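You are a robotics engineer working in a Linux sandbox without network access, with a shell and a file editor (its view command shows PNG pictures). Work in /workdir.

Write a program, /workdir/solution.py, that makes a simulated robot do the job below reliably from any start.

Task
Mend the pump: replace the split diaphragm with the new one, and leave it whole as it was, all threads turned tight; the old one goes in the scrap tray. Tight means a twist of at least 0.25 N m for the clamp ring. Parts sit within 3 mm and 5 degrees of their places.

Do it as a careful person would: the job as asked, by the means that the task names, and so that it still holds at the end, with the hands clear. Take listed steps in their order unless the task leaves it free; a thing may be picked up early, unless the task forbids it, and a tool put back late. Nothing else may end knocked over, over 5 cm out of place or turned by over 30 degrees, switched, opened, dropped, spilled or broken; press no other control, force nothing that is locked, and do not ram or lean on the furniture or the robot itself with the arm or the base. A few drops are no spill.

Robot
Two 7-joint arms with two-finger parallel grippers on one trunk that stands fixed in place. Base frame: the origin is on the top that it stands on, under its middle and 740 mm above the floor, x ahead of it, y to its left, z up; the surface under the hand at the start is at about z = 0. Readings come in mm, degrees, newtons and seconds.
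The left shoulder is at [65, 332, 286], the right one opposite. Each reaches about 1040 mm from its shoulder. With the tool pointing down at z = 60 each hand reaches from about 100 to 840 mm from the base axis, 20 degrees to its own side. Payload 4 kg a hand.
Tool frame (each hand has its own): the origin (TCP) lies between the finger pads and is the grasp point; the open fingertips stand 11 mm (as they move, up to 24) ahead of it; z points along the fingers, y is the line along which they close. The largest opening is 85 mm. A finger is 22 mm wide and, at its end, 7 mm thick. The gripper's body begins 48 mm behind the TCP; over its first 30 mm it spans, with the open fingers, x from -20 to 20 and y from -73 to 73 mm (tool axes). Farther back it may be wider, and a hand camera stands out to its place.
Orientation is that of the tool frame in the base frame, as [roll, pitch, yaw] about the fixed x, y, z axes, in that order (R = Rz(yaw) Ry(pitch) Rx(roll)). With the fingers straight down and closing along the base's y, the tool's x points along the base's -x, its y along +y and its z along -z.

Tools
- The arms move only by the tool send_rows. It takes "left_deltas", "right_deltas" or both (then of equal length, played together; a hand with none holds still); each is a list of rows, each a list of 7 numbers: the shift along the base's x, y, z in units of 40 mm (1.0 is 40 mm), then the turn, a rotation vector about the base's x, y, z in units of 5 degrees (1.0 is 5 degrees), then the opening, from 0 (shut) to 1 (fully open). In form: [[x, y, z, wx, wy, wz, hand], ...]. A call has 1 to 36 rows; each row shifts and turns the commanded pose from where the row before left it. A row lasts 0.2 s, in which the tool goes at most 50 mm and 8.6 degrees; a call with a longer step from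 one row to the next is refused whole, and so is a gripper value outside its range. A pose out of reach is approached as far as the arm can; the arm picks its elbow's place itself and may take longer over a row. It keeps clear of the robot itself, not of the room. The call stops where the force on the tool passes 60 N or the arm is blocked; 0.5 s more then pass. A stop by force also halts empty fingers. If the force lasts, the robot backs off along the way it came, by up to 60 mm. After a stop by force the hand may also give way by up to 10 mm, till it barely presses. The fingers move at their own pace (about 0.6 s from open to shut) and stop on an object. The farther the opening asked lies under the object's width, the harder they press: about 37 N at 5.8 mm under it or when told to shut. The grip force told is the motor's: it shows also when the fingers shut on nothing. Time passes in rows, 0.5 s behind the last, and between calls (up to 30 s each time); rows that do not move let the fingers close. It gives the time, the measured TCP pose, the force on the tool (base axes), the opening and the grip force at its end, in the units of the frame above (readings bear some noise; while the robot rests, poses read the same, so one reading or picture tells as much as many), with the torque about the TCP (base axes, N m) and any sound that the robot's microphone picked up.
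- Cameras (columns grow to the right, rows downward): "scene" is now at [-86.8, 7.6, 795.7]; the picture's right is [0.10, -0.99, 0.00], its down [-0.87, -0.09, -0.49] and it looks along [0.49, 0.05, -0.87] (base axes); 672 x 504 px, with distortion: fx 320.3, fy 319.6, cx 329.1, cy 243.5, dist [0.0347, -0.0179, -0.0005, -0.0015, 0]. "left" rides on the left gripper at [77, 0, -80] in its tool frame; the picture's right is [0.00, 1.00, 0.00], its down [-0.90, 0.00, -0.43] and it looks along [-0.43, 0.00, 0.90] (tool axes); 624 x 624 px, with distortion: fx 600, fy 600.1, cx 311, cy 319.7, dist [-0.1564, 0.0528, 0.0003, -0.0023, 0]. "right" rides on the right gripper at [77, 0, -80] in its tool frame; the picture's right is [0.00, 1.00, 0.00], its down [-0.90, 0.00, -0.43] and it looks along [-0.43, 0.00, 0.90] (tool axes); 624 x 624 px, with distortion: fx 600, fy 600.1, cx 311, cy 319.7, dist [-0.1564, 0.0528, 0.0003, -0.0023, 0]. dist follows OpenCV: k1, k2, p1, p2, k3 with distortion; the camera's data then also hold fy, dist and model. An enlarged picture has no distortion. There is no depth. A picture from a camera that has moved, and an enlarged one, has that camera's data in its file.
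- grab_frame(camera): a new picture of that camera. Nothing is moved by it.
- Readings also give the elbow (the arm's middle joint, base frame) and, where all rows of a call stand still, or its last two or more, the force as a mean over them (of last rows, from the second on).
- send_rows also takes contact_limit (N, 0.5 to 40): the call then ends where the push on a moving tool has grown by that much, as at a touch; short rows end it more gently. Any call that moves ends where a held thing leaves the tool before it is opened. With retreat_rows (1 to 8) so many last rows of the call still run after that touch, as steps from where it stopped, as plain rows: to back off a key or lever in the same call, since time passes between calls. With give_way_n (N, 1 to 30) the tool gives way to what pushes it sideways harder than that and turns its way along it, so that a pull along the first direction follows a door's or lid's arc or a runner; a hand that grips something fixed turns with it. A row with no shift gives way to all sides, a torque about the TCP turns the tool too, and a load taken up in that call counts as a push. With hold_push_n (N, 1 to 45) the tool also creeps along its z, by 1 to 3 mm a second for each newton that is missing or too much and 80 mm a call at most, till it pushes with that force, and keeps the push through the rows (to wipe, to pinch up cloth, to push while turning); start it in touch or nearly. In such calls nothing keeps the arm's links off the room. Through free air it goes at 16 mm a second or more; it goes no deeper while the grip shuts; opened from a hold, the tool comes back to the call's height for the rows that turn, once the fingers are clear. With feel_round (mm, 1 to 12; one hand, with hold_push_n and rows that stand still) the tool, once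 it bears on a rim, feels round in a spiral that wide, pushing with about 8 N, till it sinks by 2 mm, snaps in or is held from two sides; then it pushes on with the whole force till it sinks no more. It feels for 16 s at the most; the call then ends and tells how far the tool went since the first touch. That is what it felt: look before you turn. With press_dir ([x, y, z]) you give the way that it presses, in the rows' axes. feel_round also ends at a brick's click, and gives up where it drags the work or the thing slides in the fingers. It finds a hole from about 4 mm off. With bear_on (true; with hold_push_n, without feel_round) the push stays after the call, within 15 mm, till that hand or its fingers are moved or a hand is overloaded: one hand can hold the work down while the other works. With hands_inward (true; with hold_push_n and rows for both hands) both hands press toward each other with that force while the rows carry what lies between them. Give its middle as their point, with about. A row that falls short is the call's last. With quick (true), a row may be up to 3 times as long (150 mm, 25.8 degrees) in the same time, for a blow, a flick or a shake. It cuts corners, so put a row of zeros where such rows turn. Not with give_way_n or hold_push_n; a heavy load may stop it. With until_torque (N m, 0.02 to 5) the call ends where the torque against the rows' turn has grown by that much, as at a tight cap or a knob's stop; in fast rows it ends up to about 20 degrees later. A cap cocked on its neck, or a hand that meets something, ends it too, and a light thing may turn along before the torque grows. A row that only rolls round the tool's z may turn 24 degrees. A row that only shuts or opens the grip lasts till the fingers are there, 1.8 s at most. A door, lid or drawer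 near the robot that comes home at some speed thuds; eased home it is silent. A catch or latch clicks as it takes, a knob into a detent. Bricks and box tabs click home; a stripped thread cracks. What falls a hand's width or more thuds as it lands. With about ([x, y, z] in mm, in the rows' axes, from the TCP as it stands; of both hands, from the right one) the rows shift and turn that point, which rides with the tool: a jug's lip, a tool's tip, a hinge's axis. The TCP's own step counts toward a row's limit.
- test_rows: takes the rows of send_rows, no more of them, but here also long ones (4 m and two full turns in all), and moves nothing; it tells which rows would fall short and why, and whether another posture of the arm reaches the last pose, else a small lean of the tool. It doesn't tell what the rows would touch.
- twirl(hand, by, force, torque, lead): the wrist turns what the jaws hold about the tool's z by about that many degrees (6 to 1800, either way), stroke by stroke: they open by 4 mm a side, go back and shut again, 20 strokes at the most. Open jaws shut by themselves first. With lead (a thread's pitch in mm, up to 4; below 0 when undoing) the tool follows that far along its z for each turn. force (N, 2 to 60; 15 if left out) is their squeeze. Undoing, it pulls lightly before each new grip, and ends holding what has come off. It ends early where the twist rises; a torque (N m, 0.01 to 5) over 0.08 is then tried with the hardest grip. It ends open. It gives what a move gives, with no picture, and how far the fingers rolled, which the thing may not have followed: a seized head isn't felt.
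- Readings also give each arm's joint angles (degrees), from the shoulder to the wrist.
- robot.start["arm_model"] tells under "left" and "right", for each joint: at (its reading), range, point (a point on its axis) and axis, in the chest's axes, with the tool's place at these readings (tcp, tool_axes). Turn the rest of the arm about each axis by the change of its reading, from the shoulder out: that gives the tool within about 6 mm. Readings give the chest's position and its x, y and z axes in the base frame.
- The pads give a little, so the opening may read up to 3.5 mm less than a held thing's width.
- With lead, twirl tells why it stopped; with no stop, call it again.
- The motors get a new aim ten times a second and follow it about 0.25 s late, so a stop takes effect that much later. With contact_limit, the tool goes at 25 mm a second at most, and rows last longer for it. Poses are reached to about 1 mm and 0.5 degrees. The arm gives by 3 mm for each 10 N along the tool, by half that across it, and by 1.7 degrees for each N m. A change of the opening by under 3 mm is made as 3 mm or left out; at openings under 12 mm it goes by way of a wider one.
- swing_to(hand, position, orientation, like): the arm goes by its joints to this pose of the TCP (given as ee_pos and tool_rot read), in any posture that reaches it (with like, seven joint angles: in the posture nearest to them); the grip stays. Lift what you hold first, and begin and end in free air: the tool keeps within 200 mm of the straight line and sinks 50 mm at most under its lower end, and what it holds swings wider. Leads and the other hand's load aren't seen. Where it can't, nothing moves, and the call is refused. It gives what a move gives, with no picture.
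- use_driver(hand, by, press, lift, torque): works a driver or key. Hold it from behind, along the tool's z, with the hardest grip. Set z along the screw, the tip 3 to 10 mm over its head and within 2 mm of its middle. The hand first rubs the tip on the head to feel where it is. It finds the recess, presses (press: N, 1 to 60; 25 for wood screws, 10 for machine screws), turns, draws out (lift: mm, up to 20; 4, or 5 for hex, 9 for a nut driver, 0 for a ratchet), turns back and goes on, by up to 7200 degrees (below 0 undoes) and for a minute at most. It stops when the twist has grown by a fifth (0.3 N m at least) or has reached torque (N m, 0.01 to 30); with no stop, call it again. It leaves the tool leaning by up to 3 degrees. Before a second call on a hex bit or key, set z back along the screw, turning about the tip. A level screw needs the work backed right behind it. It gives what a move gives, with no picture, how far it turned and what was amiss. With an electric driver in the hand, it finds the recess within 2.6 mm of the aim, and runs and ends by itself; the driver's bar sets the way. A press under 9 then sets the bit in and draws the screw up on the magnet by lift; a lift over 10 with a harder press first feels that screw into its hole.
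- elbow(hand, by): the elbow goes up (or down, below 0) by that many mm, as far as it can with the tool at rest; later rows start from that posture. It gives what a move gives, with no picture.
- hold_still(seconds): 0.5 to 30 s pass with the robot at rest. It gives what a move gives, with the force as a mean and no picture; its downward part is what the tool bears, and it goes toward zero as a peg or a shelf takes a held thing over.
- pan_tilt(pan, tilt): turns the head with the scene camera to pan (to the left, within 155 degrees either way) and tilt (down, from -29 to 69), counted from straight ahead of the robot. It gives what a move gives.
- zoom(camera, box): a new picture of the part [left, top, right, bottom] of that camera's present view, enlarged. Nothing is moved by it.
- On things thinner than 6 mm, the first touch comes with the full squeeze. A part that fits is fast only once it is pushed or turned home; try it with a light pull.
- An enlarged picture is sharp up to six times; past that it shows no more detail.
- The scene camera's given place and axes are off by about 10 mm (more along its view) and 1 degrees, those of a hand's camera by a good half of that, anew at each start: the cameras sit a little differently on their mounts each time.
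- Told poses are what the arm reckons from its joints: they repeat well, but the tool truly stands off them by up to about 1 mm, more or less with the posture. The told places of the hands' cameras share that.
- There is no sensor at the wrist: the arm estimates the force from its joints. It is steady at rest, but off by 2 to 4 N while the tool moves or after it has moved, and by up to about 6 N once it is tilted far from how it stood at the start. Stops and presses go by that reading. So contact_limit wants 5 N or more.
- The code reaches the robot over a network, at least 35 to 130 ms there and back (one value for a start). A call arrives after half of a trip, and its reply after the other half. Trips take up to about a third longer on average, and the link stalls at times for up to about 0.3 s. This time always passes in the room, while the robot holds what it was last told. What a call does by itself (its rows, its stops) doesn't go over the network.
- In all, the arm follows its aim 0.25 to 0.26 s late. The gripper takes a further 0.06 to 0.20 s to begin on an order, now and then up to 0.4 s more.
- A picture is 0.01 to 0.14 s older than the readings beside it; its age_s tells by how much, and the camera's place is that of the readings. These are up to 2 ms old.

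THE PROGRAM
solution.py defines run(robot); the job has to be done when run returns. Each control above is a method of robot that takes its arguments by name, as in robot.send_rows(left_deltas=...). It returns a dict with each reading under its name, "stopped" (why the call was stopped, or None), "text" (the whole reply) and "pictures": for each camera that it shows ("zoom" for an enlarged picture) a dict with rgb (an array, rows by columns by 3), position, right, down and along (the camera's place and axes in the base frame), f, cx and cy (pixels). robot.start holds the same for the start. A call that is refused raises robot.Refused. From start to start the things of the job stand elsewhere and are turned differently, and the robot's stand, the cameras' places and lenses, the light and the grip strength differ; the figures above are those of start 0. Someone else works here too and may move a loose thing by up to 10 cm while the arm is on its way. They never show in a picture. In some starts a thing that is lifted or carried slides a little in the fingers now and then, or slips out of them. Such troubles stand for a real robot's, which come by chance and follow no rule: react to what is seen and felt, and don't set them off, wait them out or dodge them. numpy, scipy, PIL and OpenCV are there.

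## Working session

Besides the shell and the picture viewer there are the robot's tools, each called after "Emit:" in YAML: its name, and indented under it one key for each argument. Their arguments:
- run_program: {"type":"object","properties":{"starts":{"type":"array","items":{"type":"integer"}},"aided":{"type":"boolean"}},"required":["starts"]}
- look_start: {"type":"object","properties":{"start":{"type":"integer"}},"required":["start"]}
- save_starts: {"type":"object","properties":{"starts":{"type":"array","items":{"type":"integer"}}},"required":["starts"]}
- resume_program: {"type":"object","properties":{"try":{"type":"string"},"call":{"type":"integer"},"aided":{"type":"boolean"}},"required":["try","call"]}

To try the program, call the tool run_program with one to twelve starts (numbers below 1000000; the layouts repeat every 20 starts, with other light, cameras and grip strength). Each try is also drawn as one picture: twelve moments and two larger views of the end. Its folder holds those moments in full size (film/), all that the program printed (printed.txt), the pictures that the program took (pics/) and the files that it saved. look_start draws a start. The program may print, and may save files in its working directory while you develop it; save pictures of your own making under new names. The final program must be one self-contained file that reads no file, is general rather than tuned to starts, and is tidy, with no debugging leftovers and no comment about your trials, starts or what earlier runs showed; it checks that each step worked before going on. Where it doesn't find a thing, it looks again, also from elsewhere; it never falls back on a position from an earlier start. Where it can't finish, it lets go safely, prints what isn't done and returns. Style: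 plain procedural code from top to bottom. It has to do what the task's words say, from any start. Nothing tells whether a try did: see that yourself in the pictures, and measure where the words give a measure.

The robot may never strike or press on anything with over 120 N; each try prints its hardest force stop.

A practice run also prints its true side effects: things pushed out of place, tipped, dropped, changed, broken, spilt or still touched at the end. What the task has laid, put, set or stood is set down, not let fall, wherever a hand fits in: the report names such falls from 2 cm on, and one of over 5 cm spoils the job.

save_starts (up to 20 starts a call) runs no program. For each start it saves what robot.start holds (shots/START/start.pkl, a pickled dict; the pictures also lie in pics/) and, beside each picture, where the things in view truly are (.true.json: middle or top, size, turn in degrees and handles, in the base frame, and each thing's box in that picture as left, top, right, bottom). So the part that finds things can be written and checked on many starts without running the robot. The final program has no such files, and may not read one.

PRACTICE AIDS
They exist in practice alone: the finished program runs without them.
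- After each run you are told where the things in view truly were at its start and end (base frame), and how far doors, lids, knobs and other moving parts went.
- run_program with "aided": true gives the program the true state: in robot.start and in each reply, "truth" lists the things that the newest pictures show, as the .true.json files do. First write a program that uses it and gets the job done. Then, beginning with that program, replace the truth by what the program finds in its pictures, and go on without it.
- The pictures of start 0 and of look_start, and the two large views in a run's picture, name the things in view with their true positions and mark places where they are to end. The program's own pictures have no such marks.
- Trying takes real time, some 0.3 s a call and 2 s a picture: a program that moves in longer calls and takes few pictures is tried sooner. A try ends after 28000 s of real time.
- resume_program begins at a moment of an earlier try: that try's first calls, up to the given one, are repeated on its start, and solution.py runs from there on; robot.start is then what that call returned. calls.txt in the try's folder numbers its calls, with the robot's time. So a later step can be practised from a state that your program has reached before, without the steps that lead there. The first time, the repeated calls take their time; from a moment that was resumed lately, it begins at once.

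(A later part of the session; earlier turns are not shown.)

```bash
cd /workdir; cat > t22.py <<'E'
from t18 import *
import viz
G=viz.__dict__
class R:
    def test_rows(s,**k): return {'text':''}
def info(goal,lh):
    route=find_route(R(),goal,lh)
    if route is None: return 'NONE',True
    w=np.linalg.norm(wrist_of(route),axis=1).max()
    bend=max(joint_angles(p)[5] for p in route)
    bad=bend>112 or w>728 or route[0][2]>arm['aim'][2]+100
    return f"from {arm['aim'][:3].round()} h {route[0][2]:.0f} bend {bend:.0f} span {w:.0f} room {hand_room(route,85).min():.0f} nowall {hand_room(route,85,[WALL,SELF]).min():.0f}",bad or hand_room(route,85,[WALL,SELF]).min()<5
n=0
for s in sorted(map(int,os.listdir('shots')))[int(sys.argv[1])::2]:
    st,T=shot(s)
    views=[make_view(st['pictures'][c]) for c in ('scene','left','right')]
    world.clear(); parts.clear(); arm.clear()
    P=pump_candidates(views)
    if not P: print(s,'no pump'); continue
    world['pump']=P[0]
    map_bench(views); note_loose_things(views)
    side=choose_side(); take_arm(other_side(side),st)
    got=[]
    G['travel']=lambda r,p: (got.append(p),True)[1]
    park(None); t,bad=info(got[0],0)
    if bad: print(s%20,s,'park',t)
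    world['parked']=np.linspace(SHOULDERS[arm['side']][:2], got[0][:2], 4)
    take_arm(side,st)
    way = -1 if arm['aim'][3] > bearing(arm['aim']) else 1
    heading=bearing(world['pump'])-135*way
    t,bad=info(np.r_[world['pump']-20*unit(heading),260,heading,0],310)
    if bad: print(s%20,s,'first',t)
    n+=1
print(n)
E
(timeout 500 python3 t22.py 0 > /tmp/o0 2>&1 & timeout 500 python3 t22.py 1 > /tmp/o1 2>&1; wait); cat /tmp/o0 /tmp/o1 | sort -n | cut -c1-150
```

```text
6 346 park from [375.  32. 332.] h 540 bend 126 span 715 room -169 nowall 442
41
41
```

Emit:
save_starts:
  starts: [431,428,429,432,434]

```text
shots/431: start.pkl, pics/000_scene.true.json, pics/000_right.true.json, pics/000_left.true.json
shots/428: start.pkl, pics/000_scene.true.json, pics/000_right.true.json, pics/000_left.true.json
shots/429: start.pkl, pics/000_scene.true.json, pics/000_right.true.json, pics/000_left.true.json
shots/432: start.pkl, pics/000_scene.true.json, pics/000_right.true.json, pics/000_left.true.json
shots/434: start.pkl, pics/000_scene.true.json, pics/000_right.true.json, pics/000_left.true.json
```

```bash
cd /workdir; sed -i 's/^for s in sorted.*/for s in (sorted(map(int,os.listdir("shots")))[int(sys.argv[1])::2] if len(sys.argv)==2 else map(int,sys.argv[2:])):/; s/if bad: print/if bad or len(sys.argv)>2: print/' t22.py; echo "print(world['pump'],world['leaflet'],world['wall'][1].round(),got[0])" >> t22.py; python3 t22.py 0 431; python3 t22.py 0 346; head -5 runs/026_start346/dev.txt | cut -c1-160
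```

```text
11 431 park from [ 346. -303.  357.] h 390 bend 89 span 501 room -150 nowall 216
11 431 first from [540.  60. 353.] h 353 bend 95 span 664 room -21 nowall 48
1
[ 206.2 -107.7] [360.9 -28.5 282.3] [717. 667. 612. 601. 642. 679. 710. 735. 794. 860. 919.] [ 255.9 -522.9  390.    90.     0. ]
6 346 park from [375.  32. 332.] h 540 bend 126 span 715 room -169 nowall 442
6 346 first from [337. 478. 366.] h 366 bend 90 span 617 room 198 nowall 242
1
[490.3 517.8] None [1050. 1169. 1252. 1295. 1299. 1279. 1237. 1156. 1039.  910.  762.  651.  564.  459.  393.  367.  328.  279.  220.  155.   85.   12.  -63. -130.  -66.    1.   67.  130.  188.  240.  284.  318.  431.
  620.  790.  935.] [ 271.8 -158.4  390.   170.4    0. ]
[None|-1] untwist_arm right [375.   31.7 331.9 180.   -0. ] j [ 53.7  23.2   8.   72.6  -3.2  84.4 133.9]
[2|-1] park right [ 255.9 -141.1  390.   175.4    0. ] j [ 50.2  -6.2   5.8  97.    0.6  89.  131. ]
[2|-1] untwist_arm left [337.2 478.1 366.4 180.    0. ] j [ -25.1    0.     3.2   95.6    0.1   84.3 -151.7]
[23|6] solve_mount n=6 bolts=[4, 4, 2, 2, 2, 5] [  -8.92   -2.7     0.98    0.56   -0.21    0.04  481.03  510.31 -134.83] err 0.14 truth [481.0, 509.0, 123.0] 4
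[32|8] locate clamp ring [480.8 510.2  92. ] tilt 0 fit 0.97 m0.0 | err [-0.2  1.2  0. ] spin 0.0 T tilt 0 z 92.0 yaw 45.0
```

```bash
cd /workdir; ./build.sh f_job.py z_dev.py
```

```text
1694 ../solution.py
```

Emit:
run_program:
  starts: [428,429,431,432,434,436,437,438,439,440]
  aided: true

```text
start 428: the program ran to its end; ended at 796 s after 532 calls; force stops 0; side effects: none; picture: runs/041_start428/film.png
truly, at the start (base frame, mm): new diaphragm middle [408.0, -165.0, 10.0], turned -68.0 degrees; pump head middle [270.0, -150.0, 123.0], turned -90.0 degrees; clamp ring middle [270.0, -150.0, 101.0], turned -90.0 degrees; scrap tray inside top [300.0, 120.0, 4.0], turned -90.0 degrees; pump leaflet middle [568.0, -210.0, 133.0], turned -88.0 degrees; scrap tray middle [300.0, 120.0, 13.0], turned -90.0 degrees
truly, at the end (base frame, mm): valve block middle [270.0, -150.0, 104.0], turned -89.0 degrees; pump head middle [270.0, -150.0, 123.0], turned -90.0 degrees; clamp ring middle [270.0, -150.0, 101.0], turned 24.0 degrees; split diaphragm middle [299.0, 120.0, 14.0], turned -72.0 degrees; scrap tray inside top [300.0, 120.0, 4.0], turned -90.0 degrees; pump leaflet middle [568.0, -210.0, 133.0], turned -88.0 degrees; scrap tray middle [300.0, 120.0, 13.0], turned -90.0 degrees; fuse block middle [325.0, 688.0, 9.0], turned -90.0 degrees
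Trying again: the pump head could not be seated.
The pump is mended.
calls 532 pics 71 clock 796.4 real 907

start 429: the program ran to its end; ended at 842 s after 614 calls; force stops 0; side effects: none; picture: runs/041_start429/film.png
truly, at the start (base frame, mm): new diaphragm middle [136.0, -181.0, 10.0], turned 61.0 degrees; pump head middle [270.0, -150.0, 123.0], turned -90.0 degrees; clamp ring middle [270.0, -150.0, 101.0], turned -90.0 degrees; scrap tray inside top [300.0, 120.0, 4.0], turned -90.0 degrees; pump leaflet middle [519.0, -46.0, 133.0], turned -79.0 degrees; scrap tray middle [300.0, 120.0, 13.0], turned -90.0 degrees
truly, at the end (base frame, mm): pump head middle [270.0, -150.0, 123.0], turned 90.0 degrees; clamp ring middle [270.0, -150.0, 101.0], turned -8.0 degrees; split diaphragm middle [299.0, 120.0, 14.0], turned -79.0 degrees; scrap tray inside top [300.0, 120.0, 4.0], turned -90.0 degrees; pump leaflet middle [519.0, -46.0, 133.0], turned -79.0 degrees; scrap tray middle [300.0, 120.0, 13.0], turned -90.0 degrees; fuse block middle [325.0, 688.0, 9.0], turned -90.0 degrees
Trying again: the pump head was not found.
The pump is mended.
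calls 614 pics 103 clock 841.8 real 932

start 431: the program ran to its end; ended at 772 s after 510 calls; force stops 0; side effects: none; picture: runs/041_start431/film.png
truly, at the start (base frame, mm): new diaphragm middle [286.0, -243.0, 10.0], turned 57.0 degrees; pump head middle [220.0, -100.0, 123.0], turned -90.0 degrees; clamp ring middle [220.0, -100.0, 101.0], turned -90.0 degrees; scrap tray inside top [250.0, 170.0, 4.0], turned -90.0 degrees; pump leaflet middle [471.0, 3.0, 133.0], turned -77.0 degrees
truly, at the end (base frame, mm): pump head middle [220.0, -100.0, 123.0], turned -90.0 degrees; clamp ring middle [220.0, -100.0, 101.0], turned 81.0 degrees; split diaphragm middle [263.0, 169.0, 14.0], turned -119.0 degrees; scrap tray inside top [250.0, 170.0, 4.0], turned -90.0 degrees; pump leaflet middle [471.0, 3.0, 133.0], turned -77.0 degrees; scrap tray middle [250.0, 170.0, 13.0], turned -90.0 degrees
The pump is mended.
calls 510 pics 72 clock 772.2 real 857

start 432: the program ran to its end; ended at 555 s after 331 calls; force stops 0; side effects: none; picture: runs/041_start432/film.png
truly, at the start (base frame, mm): new diaphragm middle [216.0, -127.0, 10.0], turned 44.0 degrees; pump head middle [220.0, 0.0, 123.0], turned -90.0 degrees; clamp ring middle [220.0, 0.0, 101.0], turned -90.0 degrees; scrap tray inside top [250.0, 270.0, 4.0], turned -90.0 degrees; pump leaflet middle [494.0, -37.0, 133.0], turned -93.0 degrees; scrap tray middle [250.0, 270.0, 13.0], turned -90.0 degrees
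truly, at the end (base frame, mm): pump head middle [220.0, 0.0, 123.0], turned -90.0 degrees; clamp ring middle [220.0, 0.0, 101.0], turned -1.0 degrees; split diaphragm middle [249.0, 270.0, 14.0], turned -77.0 degrees; scrap tray inside top [250.0, 270.0, 4.0], turned -90.0 degrees; pump leaflet middle [494.0, -37.0, 133.0], turned -93.0 degrees; scrap tray middle [250.0, 270.0, 13.0], turned -90.0 degrees
The pump is mended.
calls 331 pics 41 clock 555.4 real 652

start 434: the program ran to its end; ended at 950 s after 601 calls; force stops 0; side effects: none; picture: runs/041_start434/film.png
truly, at the start (base frame, mm): new diaphragm middle [351.0, -284.0, 10.0], turned 42.0 degrees; pump head middle [270.0, -150.0, 123.0], turned -90.0 degrees; clamp ring middle [270.0, -150.0, 101.0], turned -90.0 degrees; scrap tray inside top [300.0, 120.0, 4.0], turned -90.0 degrees; pump leaflet middle [530.0, -26.0, 133.0], turned -96.0 degrees; scrap tray middle [300.0, 120.0, 13.0], turned -90.0 degrees
truly, at the end (base frame, mm): pump head middle [270.0, -149.0, 123.0], turned -90.0 degrees; clamp ring middle [270.0, -150.0, 101.0], turned 134.0 degrees; split diaphragm middle [301.0, 121.0, 14.0], turned -180.0 degrees; scrap tray inside top [300.0, 120.0, 4.0], turned -90.0 degrees; pump leaflet middle [530.0, -26.0, 133.0], turned -96.0 degrees; scrap tray middle [300.0, 120.0, 13.0], turned -90.0 degrees; fuse block middle [325.0, 688.0, 9.0], turned -90.0 degrees
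The pump is mended.
calls 601 pics 71 clock 950.0 real 1025

start 436: the program ran to its end; ended at 1015 s after 736 calls; force stops 0; side effects: none; picture: runs/041_start436/film.png
truly, at the start (base frame, mm): new diaphragm middle [430.0, -425.0, 10.0], turned -30.0 degrees; pump head middle [438.0, -269.0, 123.0], turned -45.0 degrees; clamp ring middle [438.0, -269.0, 101.0], turned -45.0 degrees; scrap tray inside top [269.0, -57.0, 4.0], turned -45.0 degrees; pump leaflet middle [574.0, -53.0, 133.0], turned -43.0 degrees; scrap tray middle [269.0, -57.0, 13.0], turned -45.0 degrees
truly, at the end (base frame, mm): new diaphragm middle [430.0, -425.0, 10.0], turned -30.0 degrees; valve block middle [481.0, -471.0, 12.0], turned -66.0 degrees; pump head middle [340.0, -159.0, 23.0], turned -28.0 degrees; clamp ring middle [540.0, -371.0, 9.0], turned 52.0 degrees; split diaphragm middle [443.0, -268.0, 98.0], turned 146.0 degrees; scrap tray inside top [269.0, -57.0, 4.0], turned -45.0 degrees; pump leaflet middle [574.0, -53.0, 133.0], turned -43.0 degrees; scrap tray middle [269.0, -57.0, 13.0], turned -45.0 degrees
Trying again: the split diaphragm was not found.
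Trying again: the split diaphragm could not be laid in the tray.
Stopped: the split diaphragm could not be laid in the tray. Not done: lay the split diaphragm in the scrap tray; put in the new diaphragm; put in the valve block; put in the pump head; put in the clamp ring; tighten the clamp ring.
calls 736 pics 137 clock 1015.4 real 984

start 437: the program ran to its end; ended at 609 s after 375 calls; force stops 0; side effects: none; picture: runs/041_start437/film.png
truly, at the start (base frame, mm): new diaphragm middle [274.0, -25.0, 10.0], turned 134.0 degrees; pump head middle [270.0, -150.0, 123.0], turned -90.0 degrees; clamp ring middle [270.0, -150.0, 101.0], turned -90.0 degrees; scrap tray inside top [300.0, 120.0, 4.0], turned -90.0 degrees; pump leaflet middle [544.0, -43.0, 133.0], turned -89.0 degrees; scrap tray middle [300.0, 120.0, 13.0], turned -90.0 degrees
truly, at the end (base frame, mm): pump head middle [270.0, -150.0, 123.0], turned -90.0 degrees; clamp ring middle [270.0, -150.0, 101.0], turned 85.0 degrees; split diaphragm middle [300.0, 119.0, 14.0], turned -72.0 degrees; scrap tray inside top [300.0, 120.0, 4.0], turned -90.0 degrees; pump leaflet middle [544.0, -43.0, 133.0], turned -89.0 degrees; scrap tray middle [300.0, 120.0, 13.0], turned -90.0 degrees
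The pump is mended.
calls 375 pics 43 clock 608.5 real 708

start 438: the program ran to its end; ended at 476 s after 293 calls; force stops 0; side effects: none; picture: runs/041_start438/film.png
truly, at the start (base frame, mm): new diaphragm middle [421.0, -221.0, 10.0], turned 50.0 degrees; pump head middle [332.0, -163.0, 123.0], turned -45.0 degrees; clamp ring middle [332.0, -163.0, 101.0], turned -45.0 degrees; scrap tray inside top [163.0, 49.0, 4.0], turned -45.0 degrees; pump leaflet middle [552.0, -65.0, 133.0], turned -49.0 degrees
truly, at the end (base frame, mm): new diaphragm middle [332.0, -162.0, 98.0], turned 76.0 degrees; pump head middle [332.0, -163.0, 123.0], turned -45.0 degrees; clamp ring middle [332.0, -163.0, 101.0], turned 53.0 degrees; split diaphragm middle [163.0, 50.0, 14.0], turned -45.0 degrees; scrap tray inside top [163.0, 50.0, 4.0], turned -45.0 degrees; pump leaflet middle [552.0, -65.0, 133.0], turned -49.0 degrees; scrap tray middle [163.0, 50.0, 13.0], turned -45.0 degrees
The pump is mended.
calls 293 pics 32 clock 475.8 real 585

start 439: the program ran to its end; ended at 623 s after 380 calls; force stops 0; side effects: none; picture: runs/041_start439/film.png
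truly, at the start (base frame, mm): new diaphragm middle [336.0, -155.0, 10.0], turned -42.0 degrees; pump head middle [220.0, -100.0, 123.0], turned -90.0 degrees; clamp ring middle [220.0, -100.0, 101.0], turned -90.0 degrees; scrap tray inside top [250.0, 170.0, 4.0], turned -90.0 degrees; pump leaflet middle [500.0, 18.0, 133.0], turned -92.0 degrees; scrap tray middle [250.0, 170.0, 13.0], turned -90.0 degrees
truly, at the end (base frame, mm): pump head middle [220.0, -100.0, 123.0], turned 89.0 degrees; clamp ring middle [220.0, -100.0, 101.0], turned 19.0 degrees; split diaphragm middle [262.0, 175.0, 14.0], turned -53.0 degrees; scrap tray inside top [250.0, 176.0, 4.0], turned -93.0 degrees; pump leaflet middle [500.0, 18.0, 133.0], turned -92.0 degrees; scrap tray middle [250.0, 176.0, 13.0], turned -93.0 degrees
The pump is mended.
calls 380 pics 44 clock 623.0 real 734

start 440: the program ran to its end; ended at 485 s after 291 calls; force stops 0; side effects: none; picture: runs/041_start440/film.png
truly, at the start (base frame, mm): new diaphragm middle [320.0, -156.0, 10.0], turned -177.0 degrees; pump head middle [320.0, 100.0, 123.0], turned -90.0 degrees; clamp ring middle [320.0, 100.0, 101.0], turned -90.0 degrees; scrap tray inside top [350.0, 370.0, 4.0], turned -90.0 degrees; pump leaflet middle [517.0, 11.0, 133.0], turned -106.0 degrees; scrap tray middle [350.0, 370.0, 13.0], turned -90.0 degrees
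truly, at the end (base frame, mm): pump head middle [320.0, 100.0, 123.0], turned -91.0 degrees; clamp ring middle [320.0, 100.0, 101.0], turned 17.0 degrees; split diaphragm middle [352.0, 369.0, 14.0], turned -38.0 degrees; scrap tray inside top [350.0, 370.0, 4.0], turned -90.0 degrees; pump leaflet middle [517.0, 11.0, 133.0], turned -106.0 degrees; scrap tray middle [350.0, 370.0, 13.0], turned -90.0 degrees
The pump is mended.
calls 291 pics 33 clock 484.6 real 612
```

```bash
cd /workdir; sh rep2.sh runs/041_start436 | cut -c1-130 | awk 'NR<=16 || NR>32' | head -45; python3 - <<'E'
from viz import *
L=load('041_start436')
k=next(i for i,e in enumerate(L) if e['parts'].get(OLD,{}).get('lost'))
print(k,[ (t['centre'],t['tilt'],t['foot_top_z']) for t in L[k]['truth'] if t['name']==OLD])
import os; os.system(f"python3 t14.py 041_start436:{','.join(str(k+j) for j in range(8))}:OLD")
E
```

```text
== runs/041_start436
[23|6] solve_mount n=5 bolts=[4, 2, 3, 3, 3] [ 0.11 -2.38 -4.31 0. -0.2 0.32 437.68 -268.96 134.98] err 0.12 truth [438.0, -269.0,
[dev drop] split diaphragm carry 2 169.6 107.3900004998253
[124|13] travel False [252.6 -39.5 140. 27.3 0. ] from [ 370.4 -185.5 170. 18.2 0. ]
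[124|13] look_closely scrap tray FAILED
[153|20] locate split diaphragm [ 441.9 -268.7 104.9] tilt 136 fit 0.65 m0.0 | err [-0.6 -0.1 -0.2] T tilt 134 z 71.0
[180|24] look_from_all_sides split diaphragm False
[180|24] look_closely split diaphragm FAILED
[200|29] look_from_all_sides split diaphragm False
[200|29] look_closely split diaphragm FAILED
[224|35] look_from_all_sides split diaphragm False
[224|35] look_closely split diaphragm FAILED
[244|40] look_from_all_sides split diaphragm False
[244|40] look_closely split diaphragm FAILED
[264|45] look_from_all_sides split diaphragm False
[264|45] look_closely split diaphragm FAILED
[540|112] solve_mount n=7 bolts=[4, 3, 3, 3, 4, 3, 3] [ -0.67 0.29 -0.16 0.06 0.13 -0.14 437.56 -269.01 135.18] err 0.04 truth [34
[550|114] locate split diaphragm [ 437.6 -269. 88. ] tilt 0 fit -1.00 m-1.0 | err [-11.4 -3. 0. ] T tilt 134 z 71.0
[555|114] grasp split diaphragm False aim [ 437.6 -269. 195.3 -0.5 0. ] gap 19.1 0.1
[560|115] locate split diaphragm [ 437.6 -269. 88. ] tilt 0 fit -1.00 m-1.0 | err [-9.4 -4. -1. ] T tilt 133 z 71.0
[565|115] grasp split diaphragm False aim [ 437.6 -269. 195.3 -15.5 0. ] gap 19.1 0.0
[571|116] locate split diaphragm [ 437.6 -269. 88. ] tilt 0 fit -1.00 m-1.0 | err [-8.4 -3. -1. ] T tilt 133 z 71.0
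[576|116] grasp split diaphragm False aim [ 437.6 -269. 195.2 44.5 0. ] gap 19.6 0.0
[582|117] locate split diaphragm [ 437.6 -269. 88. ] tilt 0 fit -1.00 m-1.0 | err [-8.4 -3. -1. ] T tilt 133 z 71.0
[587|117] grasp split diaphragm False aim [ 437.6 -269. 197.3 -30.5 0. ] gap 18.7 0.1
[592|118] locate split diaphragm [ 437.6 -269. 88. ] tilt 0 fit -1.00 m-1.0 | err [-8.4 -3. -1. ] T tilt 133 z 71.0
[597|118] grasp split diaphragm False aim [ 437.6 -269. 195.8 59.5 0. ] gap 18.7 0.0
[603|119] locate split diaphragm [ 437.6 -269. 88. ] tilt 0 fit -1.00 m-1.0 | err [-8.4 -3. -1. ] T tilt 133 z 71.0
[608|119] grasp split diaphragm False aim [ 437.6 -269. 197.3 -45.5 0. ] gap 18.7 0.1
[613|120] locate split diaphragm [ 437.6 -269. 88. ] tilt 0 fit -1.00 m-1.0 | err [-8.4 -3. -1. ] T tilt 133 z 71.0
[618|120] grasp split diaphragm False aim [ 437.6 -269. 196. 74.5 0. ] gap 18.7 0.0
[623|121] locate split diaphragm [ 437.6 -269. 88. ] tilt 0 fit -1.00 m-1.0 | err [-8.4 -3. -1. ] T tilt 133 z 71.0
[628|121] grasp split diaphragm False aim [ 437.6 -269. 197.2 -60.5 0. ] gap 19.1 0.0
Trying again: the split diaphragm could not be laid in the tray.
[653|128] solve_mount n=7 bolts=[4, 3, 3, 3, 4, 3, 3] [ 1.14 -1.54 -4.19 0.15 -0.43 0.53 437.46 -268.87 134.92] err 0.08 truth [34
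[657|129] locate split diaphragm [ 437.6 -269. 88. ] tilt 0 fit -1.00 m-1.0 | err [-8.4 -3. -1. ] T tilt 133 z 71.0
[662|129] grasp split diaphragm False aim [ 437.6 -269. 197.4 89.5 0. ] gap 18.5 0.1
[667|130] locate split diaphragm [ 437.6 -269. 88. ] tilt 0 fit -1.00 m-1.0 | err [-8.4 -3. -1. ] T tilt 133 z 71.0
[672|130] grasp split diaphragm False aim [ 437.6 -269. 196.5 -75.5 0. ] gap 19.1 0.0
[678|131] locate split diaphragm [ 437.6 -269. 88. ] tilt 0 fit -1.00 m-1.0 | err [-8.4 -3. -1. ] T tilt 133 z 71.0
[683|131] grasp split diaphragm False aim [ 437.6 -269. 188.4 14.5 0. ] gap 19.6 0.1
[688|132] locate split diaphragm [ 437.6 -269. 88. ] tilt 0 fit -1.00 m-1.0 | err [-8.4 -2. -1. ] T tilt 134 z 71.0
[693|132] grasp split diaphragm False aim [ 437.6 -269. 195.2 -0.5 0. ] gap 19.1 0.0
[698|133] locate split diaphragm [ 437.6 -269. 88. ] tilt 0 fit -1.00 m-1.0 | err [-7.4 -2. -1. ] T tilt 134 z 71.0
[703|133] grasp split diaphragm False aim [ 437.6 -269. 195. 29.5 0. ] gap 19.6 0.0
14 []
```

View /workdir/v/a.png

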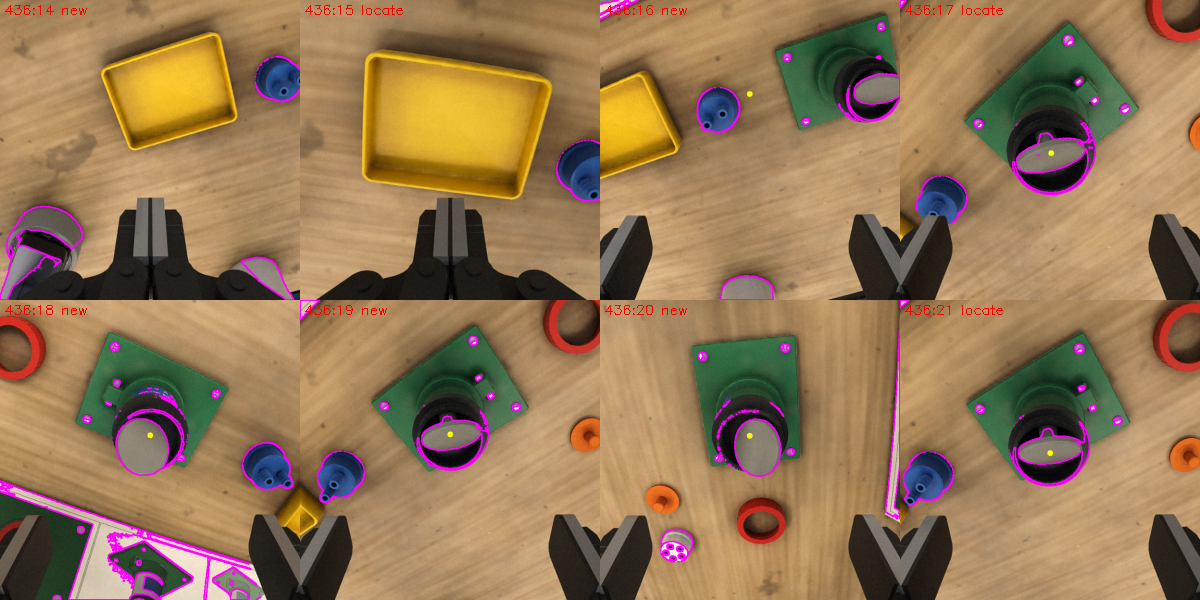

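```bash
cd /workdir; grep -v -E 'turn_ring|^\[test' runs/041_start436/dev.txt | sed -E 's/ j \[.*//; s/ spin [-0-9.]+ T/ T/; s/ +/ /g' | cut -c1-170 | sed -n "/^\[153/,/^\[200/p"
```

```text
[153|20] look_from_all_sides split diaphragm True fits [(0.62, 0.0, 44), (0.62, 0.0, 44), (0.65, 0.0, 136), (0.33, 0.0, 168), (0.65, 0.0, 136), (0.34, 0.0, 168)]
[153|20] locate split diaphragm [ 441.9 -268.7 104.9] tilt 136 fit 0.65 m0.0 | err [-0.6 -0.1 -0.2] T tilt 134 z 71.0 yaw 148.0
[159|20] grasp split diaphragm True aim [ 449.3 -265.7 114.9 22. 32. ] gap 48.4 22.0
[161|20] lower split diaphragm True foot [ 3.9 1.3 105. ] F [1.6 0.6 1.4] at [-0.5 1. ]
[180|24] look_from_all_sides split diaphragm False fits [(0.33, 0.0, 11), (0.62, 0.0, 44), (0.33, 0.0, 169), (0.33, 0.0, 168), (0.32, 0.0, 168), (0.33, 0.0, 169)]
[180|24] look_closely split diaphragm FAILED
[200|29] look_from_all_sides split diaphragm False fits [(0.34, 0.0, 11), (0.34, 0.0, 11), (0.17, 0.0, 111), (0.34, 0.0, 169), (0.34, 0.0, 169), (0.34, 0.0, 169)]
```

```bash
cd /workdir; python3 - <<'E'
from ed import *
sub(F,"""    floor = max(0, points_of(name, part['foot'], part['turn'])[:, 2].min())
""","""    floor = max(BORE_RIM if on_pump(name) else 0, points_of(name, part['foot'], part['turn'])[:, 2].min())
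""")
sub(F,"""            if sample(view, view['masks'][OLD] & (view['light'] > -0.6), stem).mean() > 0.8:
                return True
""","""            if sample(view, view['masks'][OLD] & (view['light'] > -0.6), stem).mean() > 0.8:
                part['foot'] = np.r_[world['pump'], DIAPHRAGM['seat']]
                if len(arm['failed_grips']) > 1:  # it may lie askew in the bore's mouth
                    look_from_all_sides(robot, name)
                return True
""")
E
cat > t23.py <<'E'
from viz import *
import viz
ims=[]
for th in (-0.95,-0.7,-0.6,-0.5):
  for idx in ((18,19,20),(22,23,24),(27,28,29),(33,34,35)):
    views=[]
    for i in idx:
        e,rgb,view,T=restore('041_start436',i); view['masks'][OLD]=view['masks'][OLD]&(view['light']>th); views.append(view)
    f=fit_any_way(OLD,views,np.r_[world['pump'],98])
    print(th,idx,f and (middle_of(OLD,f['foot'],f['turn'])-T[OLD]['centre'],round(tilt_of(f['turn'])),round(f['outline'],2)))
E
python3 t23.py
```

```text
-0.95 (18, 19, 20) (array([-0.6, -0.1, -0.2]), 136, np.float64(0.65))
-0.95 (22, 23, 24) (array([-11.5,  -4.6,  11.8]), 44, np.float64(0.62))
-0.95 (27, 28, 29) (array([-7.9, -2.4,  2.6]), 169, np.float64(0.34))
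-0.95 (33, 34, 35) (array([-0.3, -0.2, -0.3]), 136, np.float64(0.75))
-0.7 (18, 19, 20) (array([-0.5, -0. ,  0. ]), 135, np.float64(0.97))
-0.7 (22, 23, 24) (array([-0.5, -0. , -0.1]), 135, np.float64(0.94))
-0.7 (27, 28, 29) (array([-0.5, -0.1, -0.1]), 135, np.float64(0.96))
-0.7 (33, 34, 35) (array([-0.2, -0.1, -0.1]), 135, np.float64(0.91))
-0.6 (18, 19, 20) (array([-0.4, -0. ,  0.1]), 135, np.float64(0.97))
-0.6 (22, 23, 24) (array([-0.5, -0. ,  0. ]), 135, np.float64(0.95))
-0.6 (27, 28, 29) (array([-0.5, -0. , -0.1]), 135, np.float64(0.97))
-0.6 (33, 34, 35) (array([ 0.1,  0.1, -0.2]), 134, np.float64(0.88))
-0.5 (18, 19, 20) (array([-0.3, -0. ,  0.3]), 134, np.float64(0.95))
-0.5 (22, 23, 24) (array([-0.4,  0. ,  0.3]), 134, np.float64(0.94))
-0.5 (27, 28, 29) (array([-0.4, -0. ,  0.1]), 134, np.float64(0.96))
-0.5 (33, 34, 35) (array([ 1.3,  0.9, -0.3]), 128, np.float64(0.76))
```

```bash
cd /workdir; python3 - <<'E'
from ed import *
sub(C,"""    patch = np.zeros(radii.shape, bool)
    for pixels in blobs(ndimage.binary_opening(view['masks'][name] & ~hidden & (radii < 2.3), iterations=2), 25 * scale ** 2):
""","""    coloured = view['masks'][name] & ~hidden & (radii < 2.3)
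    if name == OLD and distance(middle, world['pump']) < 45:
        coloured &= view['light'] > -0.7  # the sheen on the pump's rim is a darker grey
    patch = np.zeros(radii.shape, bool)
    for pixels in blobs(ndimage.binary_opening(coloured, iterations=2), 25 * scale ** 2):
""")
E
python3 - <<'E'
from viz import *
L=load('041_start436')
for i in (15,16,17): print(i,L[i]['call'],L[i]['stack'][-4:],L[i]['arm']['held'])
E
```

```text
15 132 ['new', 'look_closely', 'look_from', 'look'] None
16 137 ['locate', 'guesses', 'look_from', 'look'] None
17 141 ['new', 'look_closely', 'look_from', 'look'] None
```

Emit:
save_starts:
  starts: [436]

```text
shots/436: start.pkl, pics/000_scene.true.json, pics/000_right.true.json, pics/000_left.true.json
```

```bash
cd /workdir; sed -i "s/^_SEED = 7; _PDROP = 0.3;/_SEED = 7; _PDROP = 0;/" src/z_dev.py; python3 mkres.py 041_start436 16 "scrap" | cut -c1-80; ./build.sh f_job.py y_res.py z_dev.py
```

```text
137 [ 369.9 -185.8  250.    25.6    0. ] {'scrap tray': (array([268.5, -56.7,   
1710 ../solution.py
```

Emit:
resume_program:
  try: "041_start436"
  call: 137
  aided: true

```text
start 436: the program ran to its end; ended at 568 s after 216 calls; force stops 0; side effects: none; picture: runs/043_start436/film.png
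truly, at the start (base frame, mm): new diaphragm middle [430.0, -425.0, 10.0], turned -30.0 degrees; pump head middle [438.0, -269.0, 123.0], turned -45.0 degrees; clamp ring middle [438.0, -269.0, 101.0], turned -45.0 degrees; scrap tray inside top [269.0, -57.0, 4.0], turned -45.0 degrees; pump leaflet middle [574.0, -53.0, 133.0], turned -43.0 degrees; scrap tray middle [269.0, -57.0, 13.0], turned -45.0 degrees
truly, at the end (base frame, mm): pump head middle [439.0, -269.0, 123.0], turned -45.0 degrees; clamp ring middle [438.0, -269.0, 101.0], turned 62.0 degrees; split diaphragm middle [270.0, -56.0, 14.0], turned 24.0 degrees; scrap tray inside top [269.0, -57.0, 4.0], turned -45.0 degrees; pump leaflet middle [574.0, -53.0, 133.0], turned -43.0 degrees; scrap tray middle [269.0, -57.0, 13.0], turned -45.0 degrees
The pump is mended.
calls 216 pics 25 clock 568.0 real 370
```

```bash
cd /workdir; sh rep2.sh $(ls -d runs/*_start436 | tail -1) | head -30; sh rep2.sh runs/041_start428 runs/041_start434 runs/041_start439 | cut -c1-125 | head -70
```

```text
== runs/043_start436
[21|4] locate split diaphragm [ 442. -268.8 105.1] tilt 135 fit 0.96 m0.0 | err [-0.6 -0.1 -0. ] T tilt 134 z 71.0
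 !stop 31 stopped in row 27 (right hand): the held thing left the tool
[31|4] travel False [ 575.1 -496.1 41.1 60.3 -60. ] from [ 575.1 -496.1 105. 60.3 -60. ]
[31|4] set_down False pose [ 575.1 -496.1 21.1 60.3 -60. ]
== runs/041_start428
[25|6] solve_mount n=4 bolts=[3, 3, 2, 1] [ 4.61 -8.45 21.91 -0.16 -0.19 -0.07 269.6 -149.66 -90.08] err 0.12 truth [270.0, -
[dev drop] pump head pump [ 319.1 -173.7 158. 9.5 0. ] False
[215|28] look_closely pump head FAILED
[240|35] locate pump head [ 410.5 -308.4 31.3] tilt 126 fit 0.96 m0.0 | err [-0.6 0.4 -0.3] T tilt 127 z -15.0
[274|40] locate pump head [236.8 -48. 28.6] tilt 115 fit 0.99 m0.0 | err [-0.6 0.9 -1. ] T tilt 114 z -21.0
[304|44] locate pump head [212.6 -23.4 24.6] tilt 98 fit 0.98 m0.0 | err [0. 0.7 0.3] T tilt 99 z -12.0
Trying again: the pump head could not be seated.
[431|61] solve_mount n=7 bolts=[4, 3, 3, 3, 4, 4, 3] [ 2.56 2.09 1.54 -0.19 -0.05 0.47 269.38 -150. -90.09] err 0.10 truth [2
== runs/041_start434
[25|6] solve_mount n=7 bolts=[3, 4, 3, 2, 3, 3, 3] [ -0.34 -0.72 -4.6 -0.05 0.09 0.35 269.31 -149.7 90.01] err 0.14 truth [27
[dev drop] clamp ring pump [ 229.8 -133.5 182. -53. 0. ] False
[89|12] locate clamp ring [ 47.1 -148.3 18.8] tilt 179 fit 1.00 m0.0 | err [-0. -0.3 0.8] T tilt 180 z 0.0
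[dev drop] split diaphragm carry 6 169.7 210.3816564946096
[143|17] travel False [284.4 138.5 140. 65. 0. ] from [280.3 60.6 170. 62.1 0. ]
[143|17] look_closely scrap tray FAILED
[174|24] locate split diaphragm [298. -56.7 17.5] tilt 134 fit 0.96 m0.0 | err [-1.1 0.8 0.5] T tilt 134 z -14.0
[370|44] locate clamp ring [ 46.9 -148.1 18.8] tilt 179 fit 1.00 m0.0 | err [-0.2 -0.1 0.8] T tilt 180 z 0.0
[404|48] locate clamp ring [179. 132. 29.4] tilt 90 fit 1.00 m0.0 | err [-0.8 0. 0.5] T tilt 90 z -10.0
[437|52] locate clamp ring [169. 128.6 18.9] tilt 180 fit 1.00 m0.0
[475|57] locate clamp ring [158.1 110.8 29.7] tilt 90 fit 1.00 m0.0 | err [-1.1 -0.1 0.7] T tilt 90 z -8.0
[507|60] close_on False 58 gap 40.0 0.0
[509|60] grasp clamp ring False aim [165.2 133.9 77. 79. 0. ] gap 73.9 0.1
== runs/041_start439
[25|6] solve_mount n=7 bolts=[4, 3, 2, 3, 2, 3, 3] [ -0.08 -1.24 -9.96 -0.11 -0.46 -0.13 220.45 -100.08 90. ] err 0.14 truth 
[dev drop] pump head carry 6 167.0 120.58084390212412
[88|9] travel False [219.8 20.2 48.7 -48.6 0.1] from [219.8 20.2 167. -48.6 0.1]
[88|9] set_down False pose [219.8 20.2 28.7 -48.6 0.1]
[109|14] locate pump head [167.8 76.6 25.4] tilt 98 fit 0.95 m0.0 | err [0.5 0.3 1. ] T tilt 99 z -7.0
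[dev drop] new diaphragm pump [ 249.9 -125.7 146. -135.8 0. ] False
[251|32] locate pump head [167.6 76.3 24.8] tilt 98 fit 0.95 m0.0 | err [0.4 0.1 0.7] T tilt 99 z -7.0
 ! 271 send_rows ["left hand out of reach, : row 3 (row 3: the arm would meet the robot's body; short by 9.0 mm and 0.0 degre
```

```bash
cd /workdir; python3 - <<'E'
from ed import *
between(F,"def feel_tight(","def screw_on(",'''def feel_twist(robot, bias):
    """Turn on by small steps, reading the twist at rest. Returns the twist that the ring stood.

    A weak grip slips over the ring's facets before the twist gets high; then its peaks count.
    """
    twists = []
    while len(twists) < 24:
        turn_ring(robot, -2)
        twists.append(reading('moment')[2] - bias)
        if len(twists) > 2 and min(twists[-2:]) > 2.8 * TIGHT_TORQUE:
            return min(twists[-2:])
        if len(twists) > 3 and max(twists) < TIGHT_TORQUE:
            break
    return np.convolve(twists, np.ones(3) / 3, 'valid').max()


''')
sub(F,"""        tight = feel_tight(robot, np.median(idle_twists))
""","""        world['twist'] = feel_twist(robot, np.median(idle_twists))
        tight = world['twist'] > 1.5 * TIGHT_TORQUE
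""")
sub(F,"""        print('The pump is mended.')
""","""        print(f"The pump is mended; the {RING} was tightened with {world['twist']:.2f} N m.")
""")
E
./build.sh f_job.py; python3 -m pyflakes solution.py 2>&1 | head; awk 'length>135' solution.py | wc -l; grep -n -E "print\(|open\(|truth|pickle|import " solution.py | cut -c1-160; grep -n "#" solution.py | grep -v -- '-----' | cut -c1-170; python3 - <<'E'
import ast,re
s=open('/workdir/solution.py').read(); t=ast.parse(s)
names=[n.name for n in t.body if isinstance(n,ast.FunctionDef)]+[x.id for n in t.body if isinstance(n,ast.Assign) for tt in n.targets for x in ast.walk(tt) if isinstance(x,ast.Name)]
print('unused',[n for n in names if len(re.findall(r'\b'+n+r'\b',s))<2])
E
ls runs/041_start440 runs/041_start440/pics | head -20; cp solution.py final_v1.py
```

```text
1586 ../solution.py
python3.13: No module named pyflakes
2
8:import cv2
9:import numpy as np
10:from scipy import ndimage
11:from scipy.optimize import least_squares
12:from scipy.spatial.transform import Rotation
169:def footprint(view, pixels, height):
183:            place, sides, _ = footprint(view, pixels, 125)
278:        place, sides, angle = footprint(view, pixels, PARTS[name]['height'] / 2)
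1553:            print(f'Trying again: {trouble}.')
1578:            print(f'Stopped: {trouble}. Not done:', '; '.join(entry[0] for entry in steps[number:]) + '.')
1581:        print(f"The pump is mended; the {RING} was tightened with {world['twist']:.2f} N m.")
1586:            print(f'The hand is not clear: {trouble}.')
19:# pieces: convex solids, each spanned by level circles (radius, height, x, y); bore: circles
20:# that one sees through; marks: dark spots on top; period: the turn after which it looks the same.
21:# width: between the pads; opening: to pass the fingers round it; hold: the TCP above the foot.
22:# rim: where along its axis a tipped part is pinched.
23:# seat, entry: the foot's height when it is home in the pump, and when it begins to go in.
59:arm = {}    # the working hand: its side, aim, opening, last reading and camera mount
60:world = {}  # what has been found: pump, leaflet, wall, bare bench
61:parts = {}  # each part's foot and turn where it was last seen
282:            continue  # the robot is grey, too
284:            continue  # dark metal has a bluish sheen
286:            continue  # the pump's label is blue, too
351:    hidden = view['fingers'] | leaflet_mask(view) if name in (BLOCK, OLD) else view['fingers']  # these don't show on paper
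354:        coloured &= view['light'] > -0.7  # the sheen on the pump's rim is a darker grey
629:        stretch = np.round(path[first:first + 37], 1)  # the robot rounds each row's pose like this
761:    inner = gap / 2 - 0.5 if gap > 15 else 0  # a narrow slot between them is too dark to be of use
1103:                if len(arm['failed_grips']) > 1:  # it may lie askew in the bore's mouth
1210:    if not askew(name, pose):  # the pads square the part up
unused ['run']
runs/041_start440:
calls.txt
dev.txt
film
film.png
log.pkl
pics
printed.txt
solution.py

runs/041_start440/pics:
000_left.json
000_left.png
000_right.json
000_right.png
000_scene.json
000_scene.png
009_left.json
009_left.png
012_left.json
```

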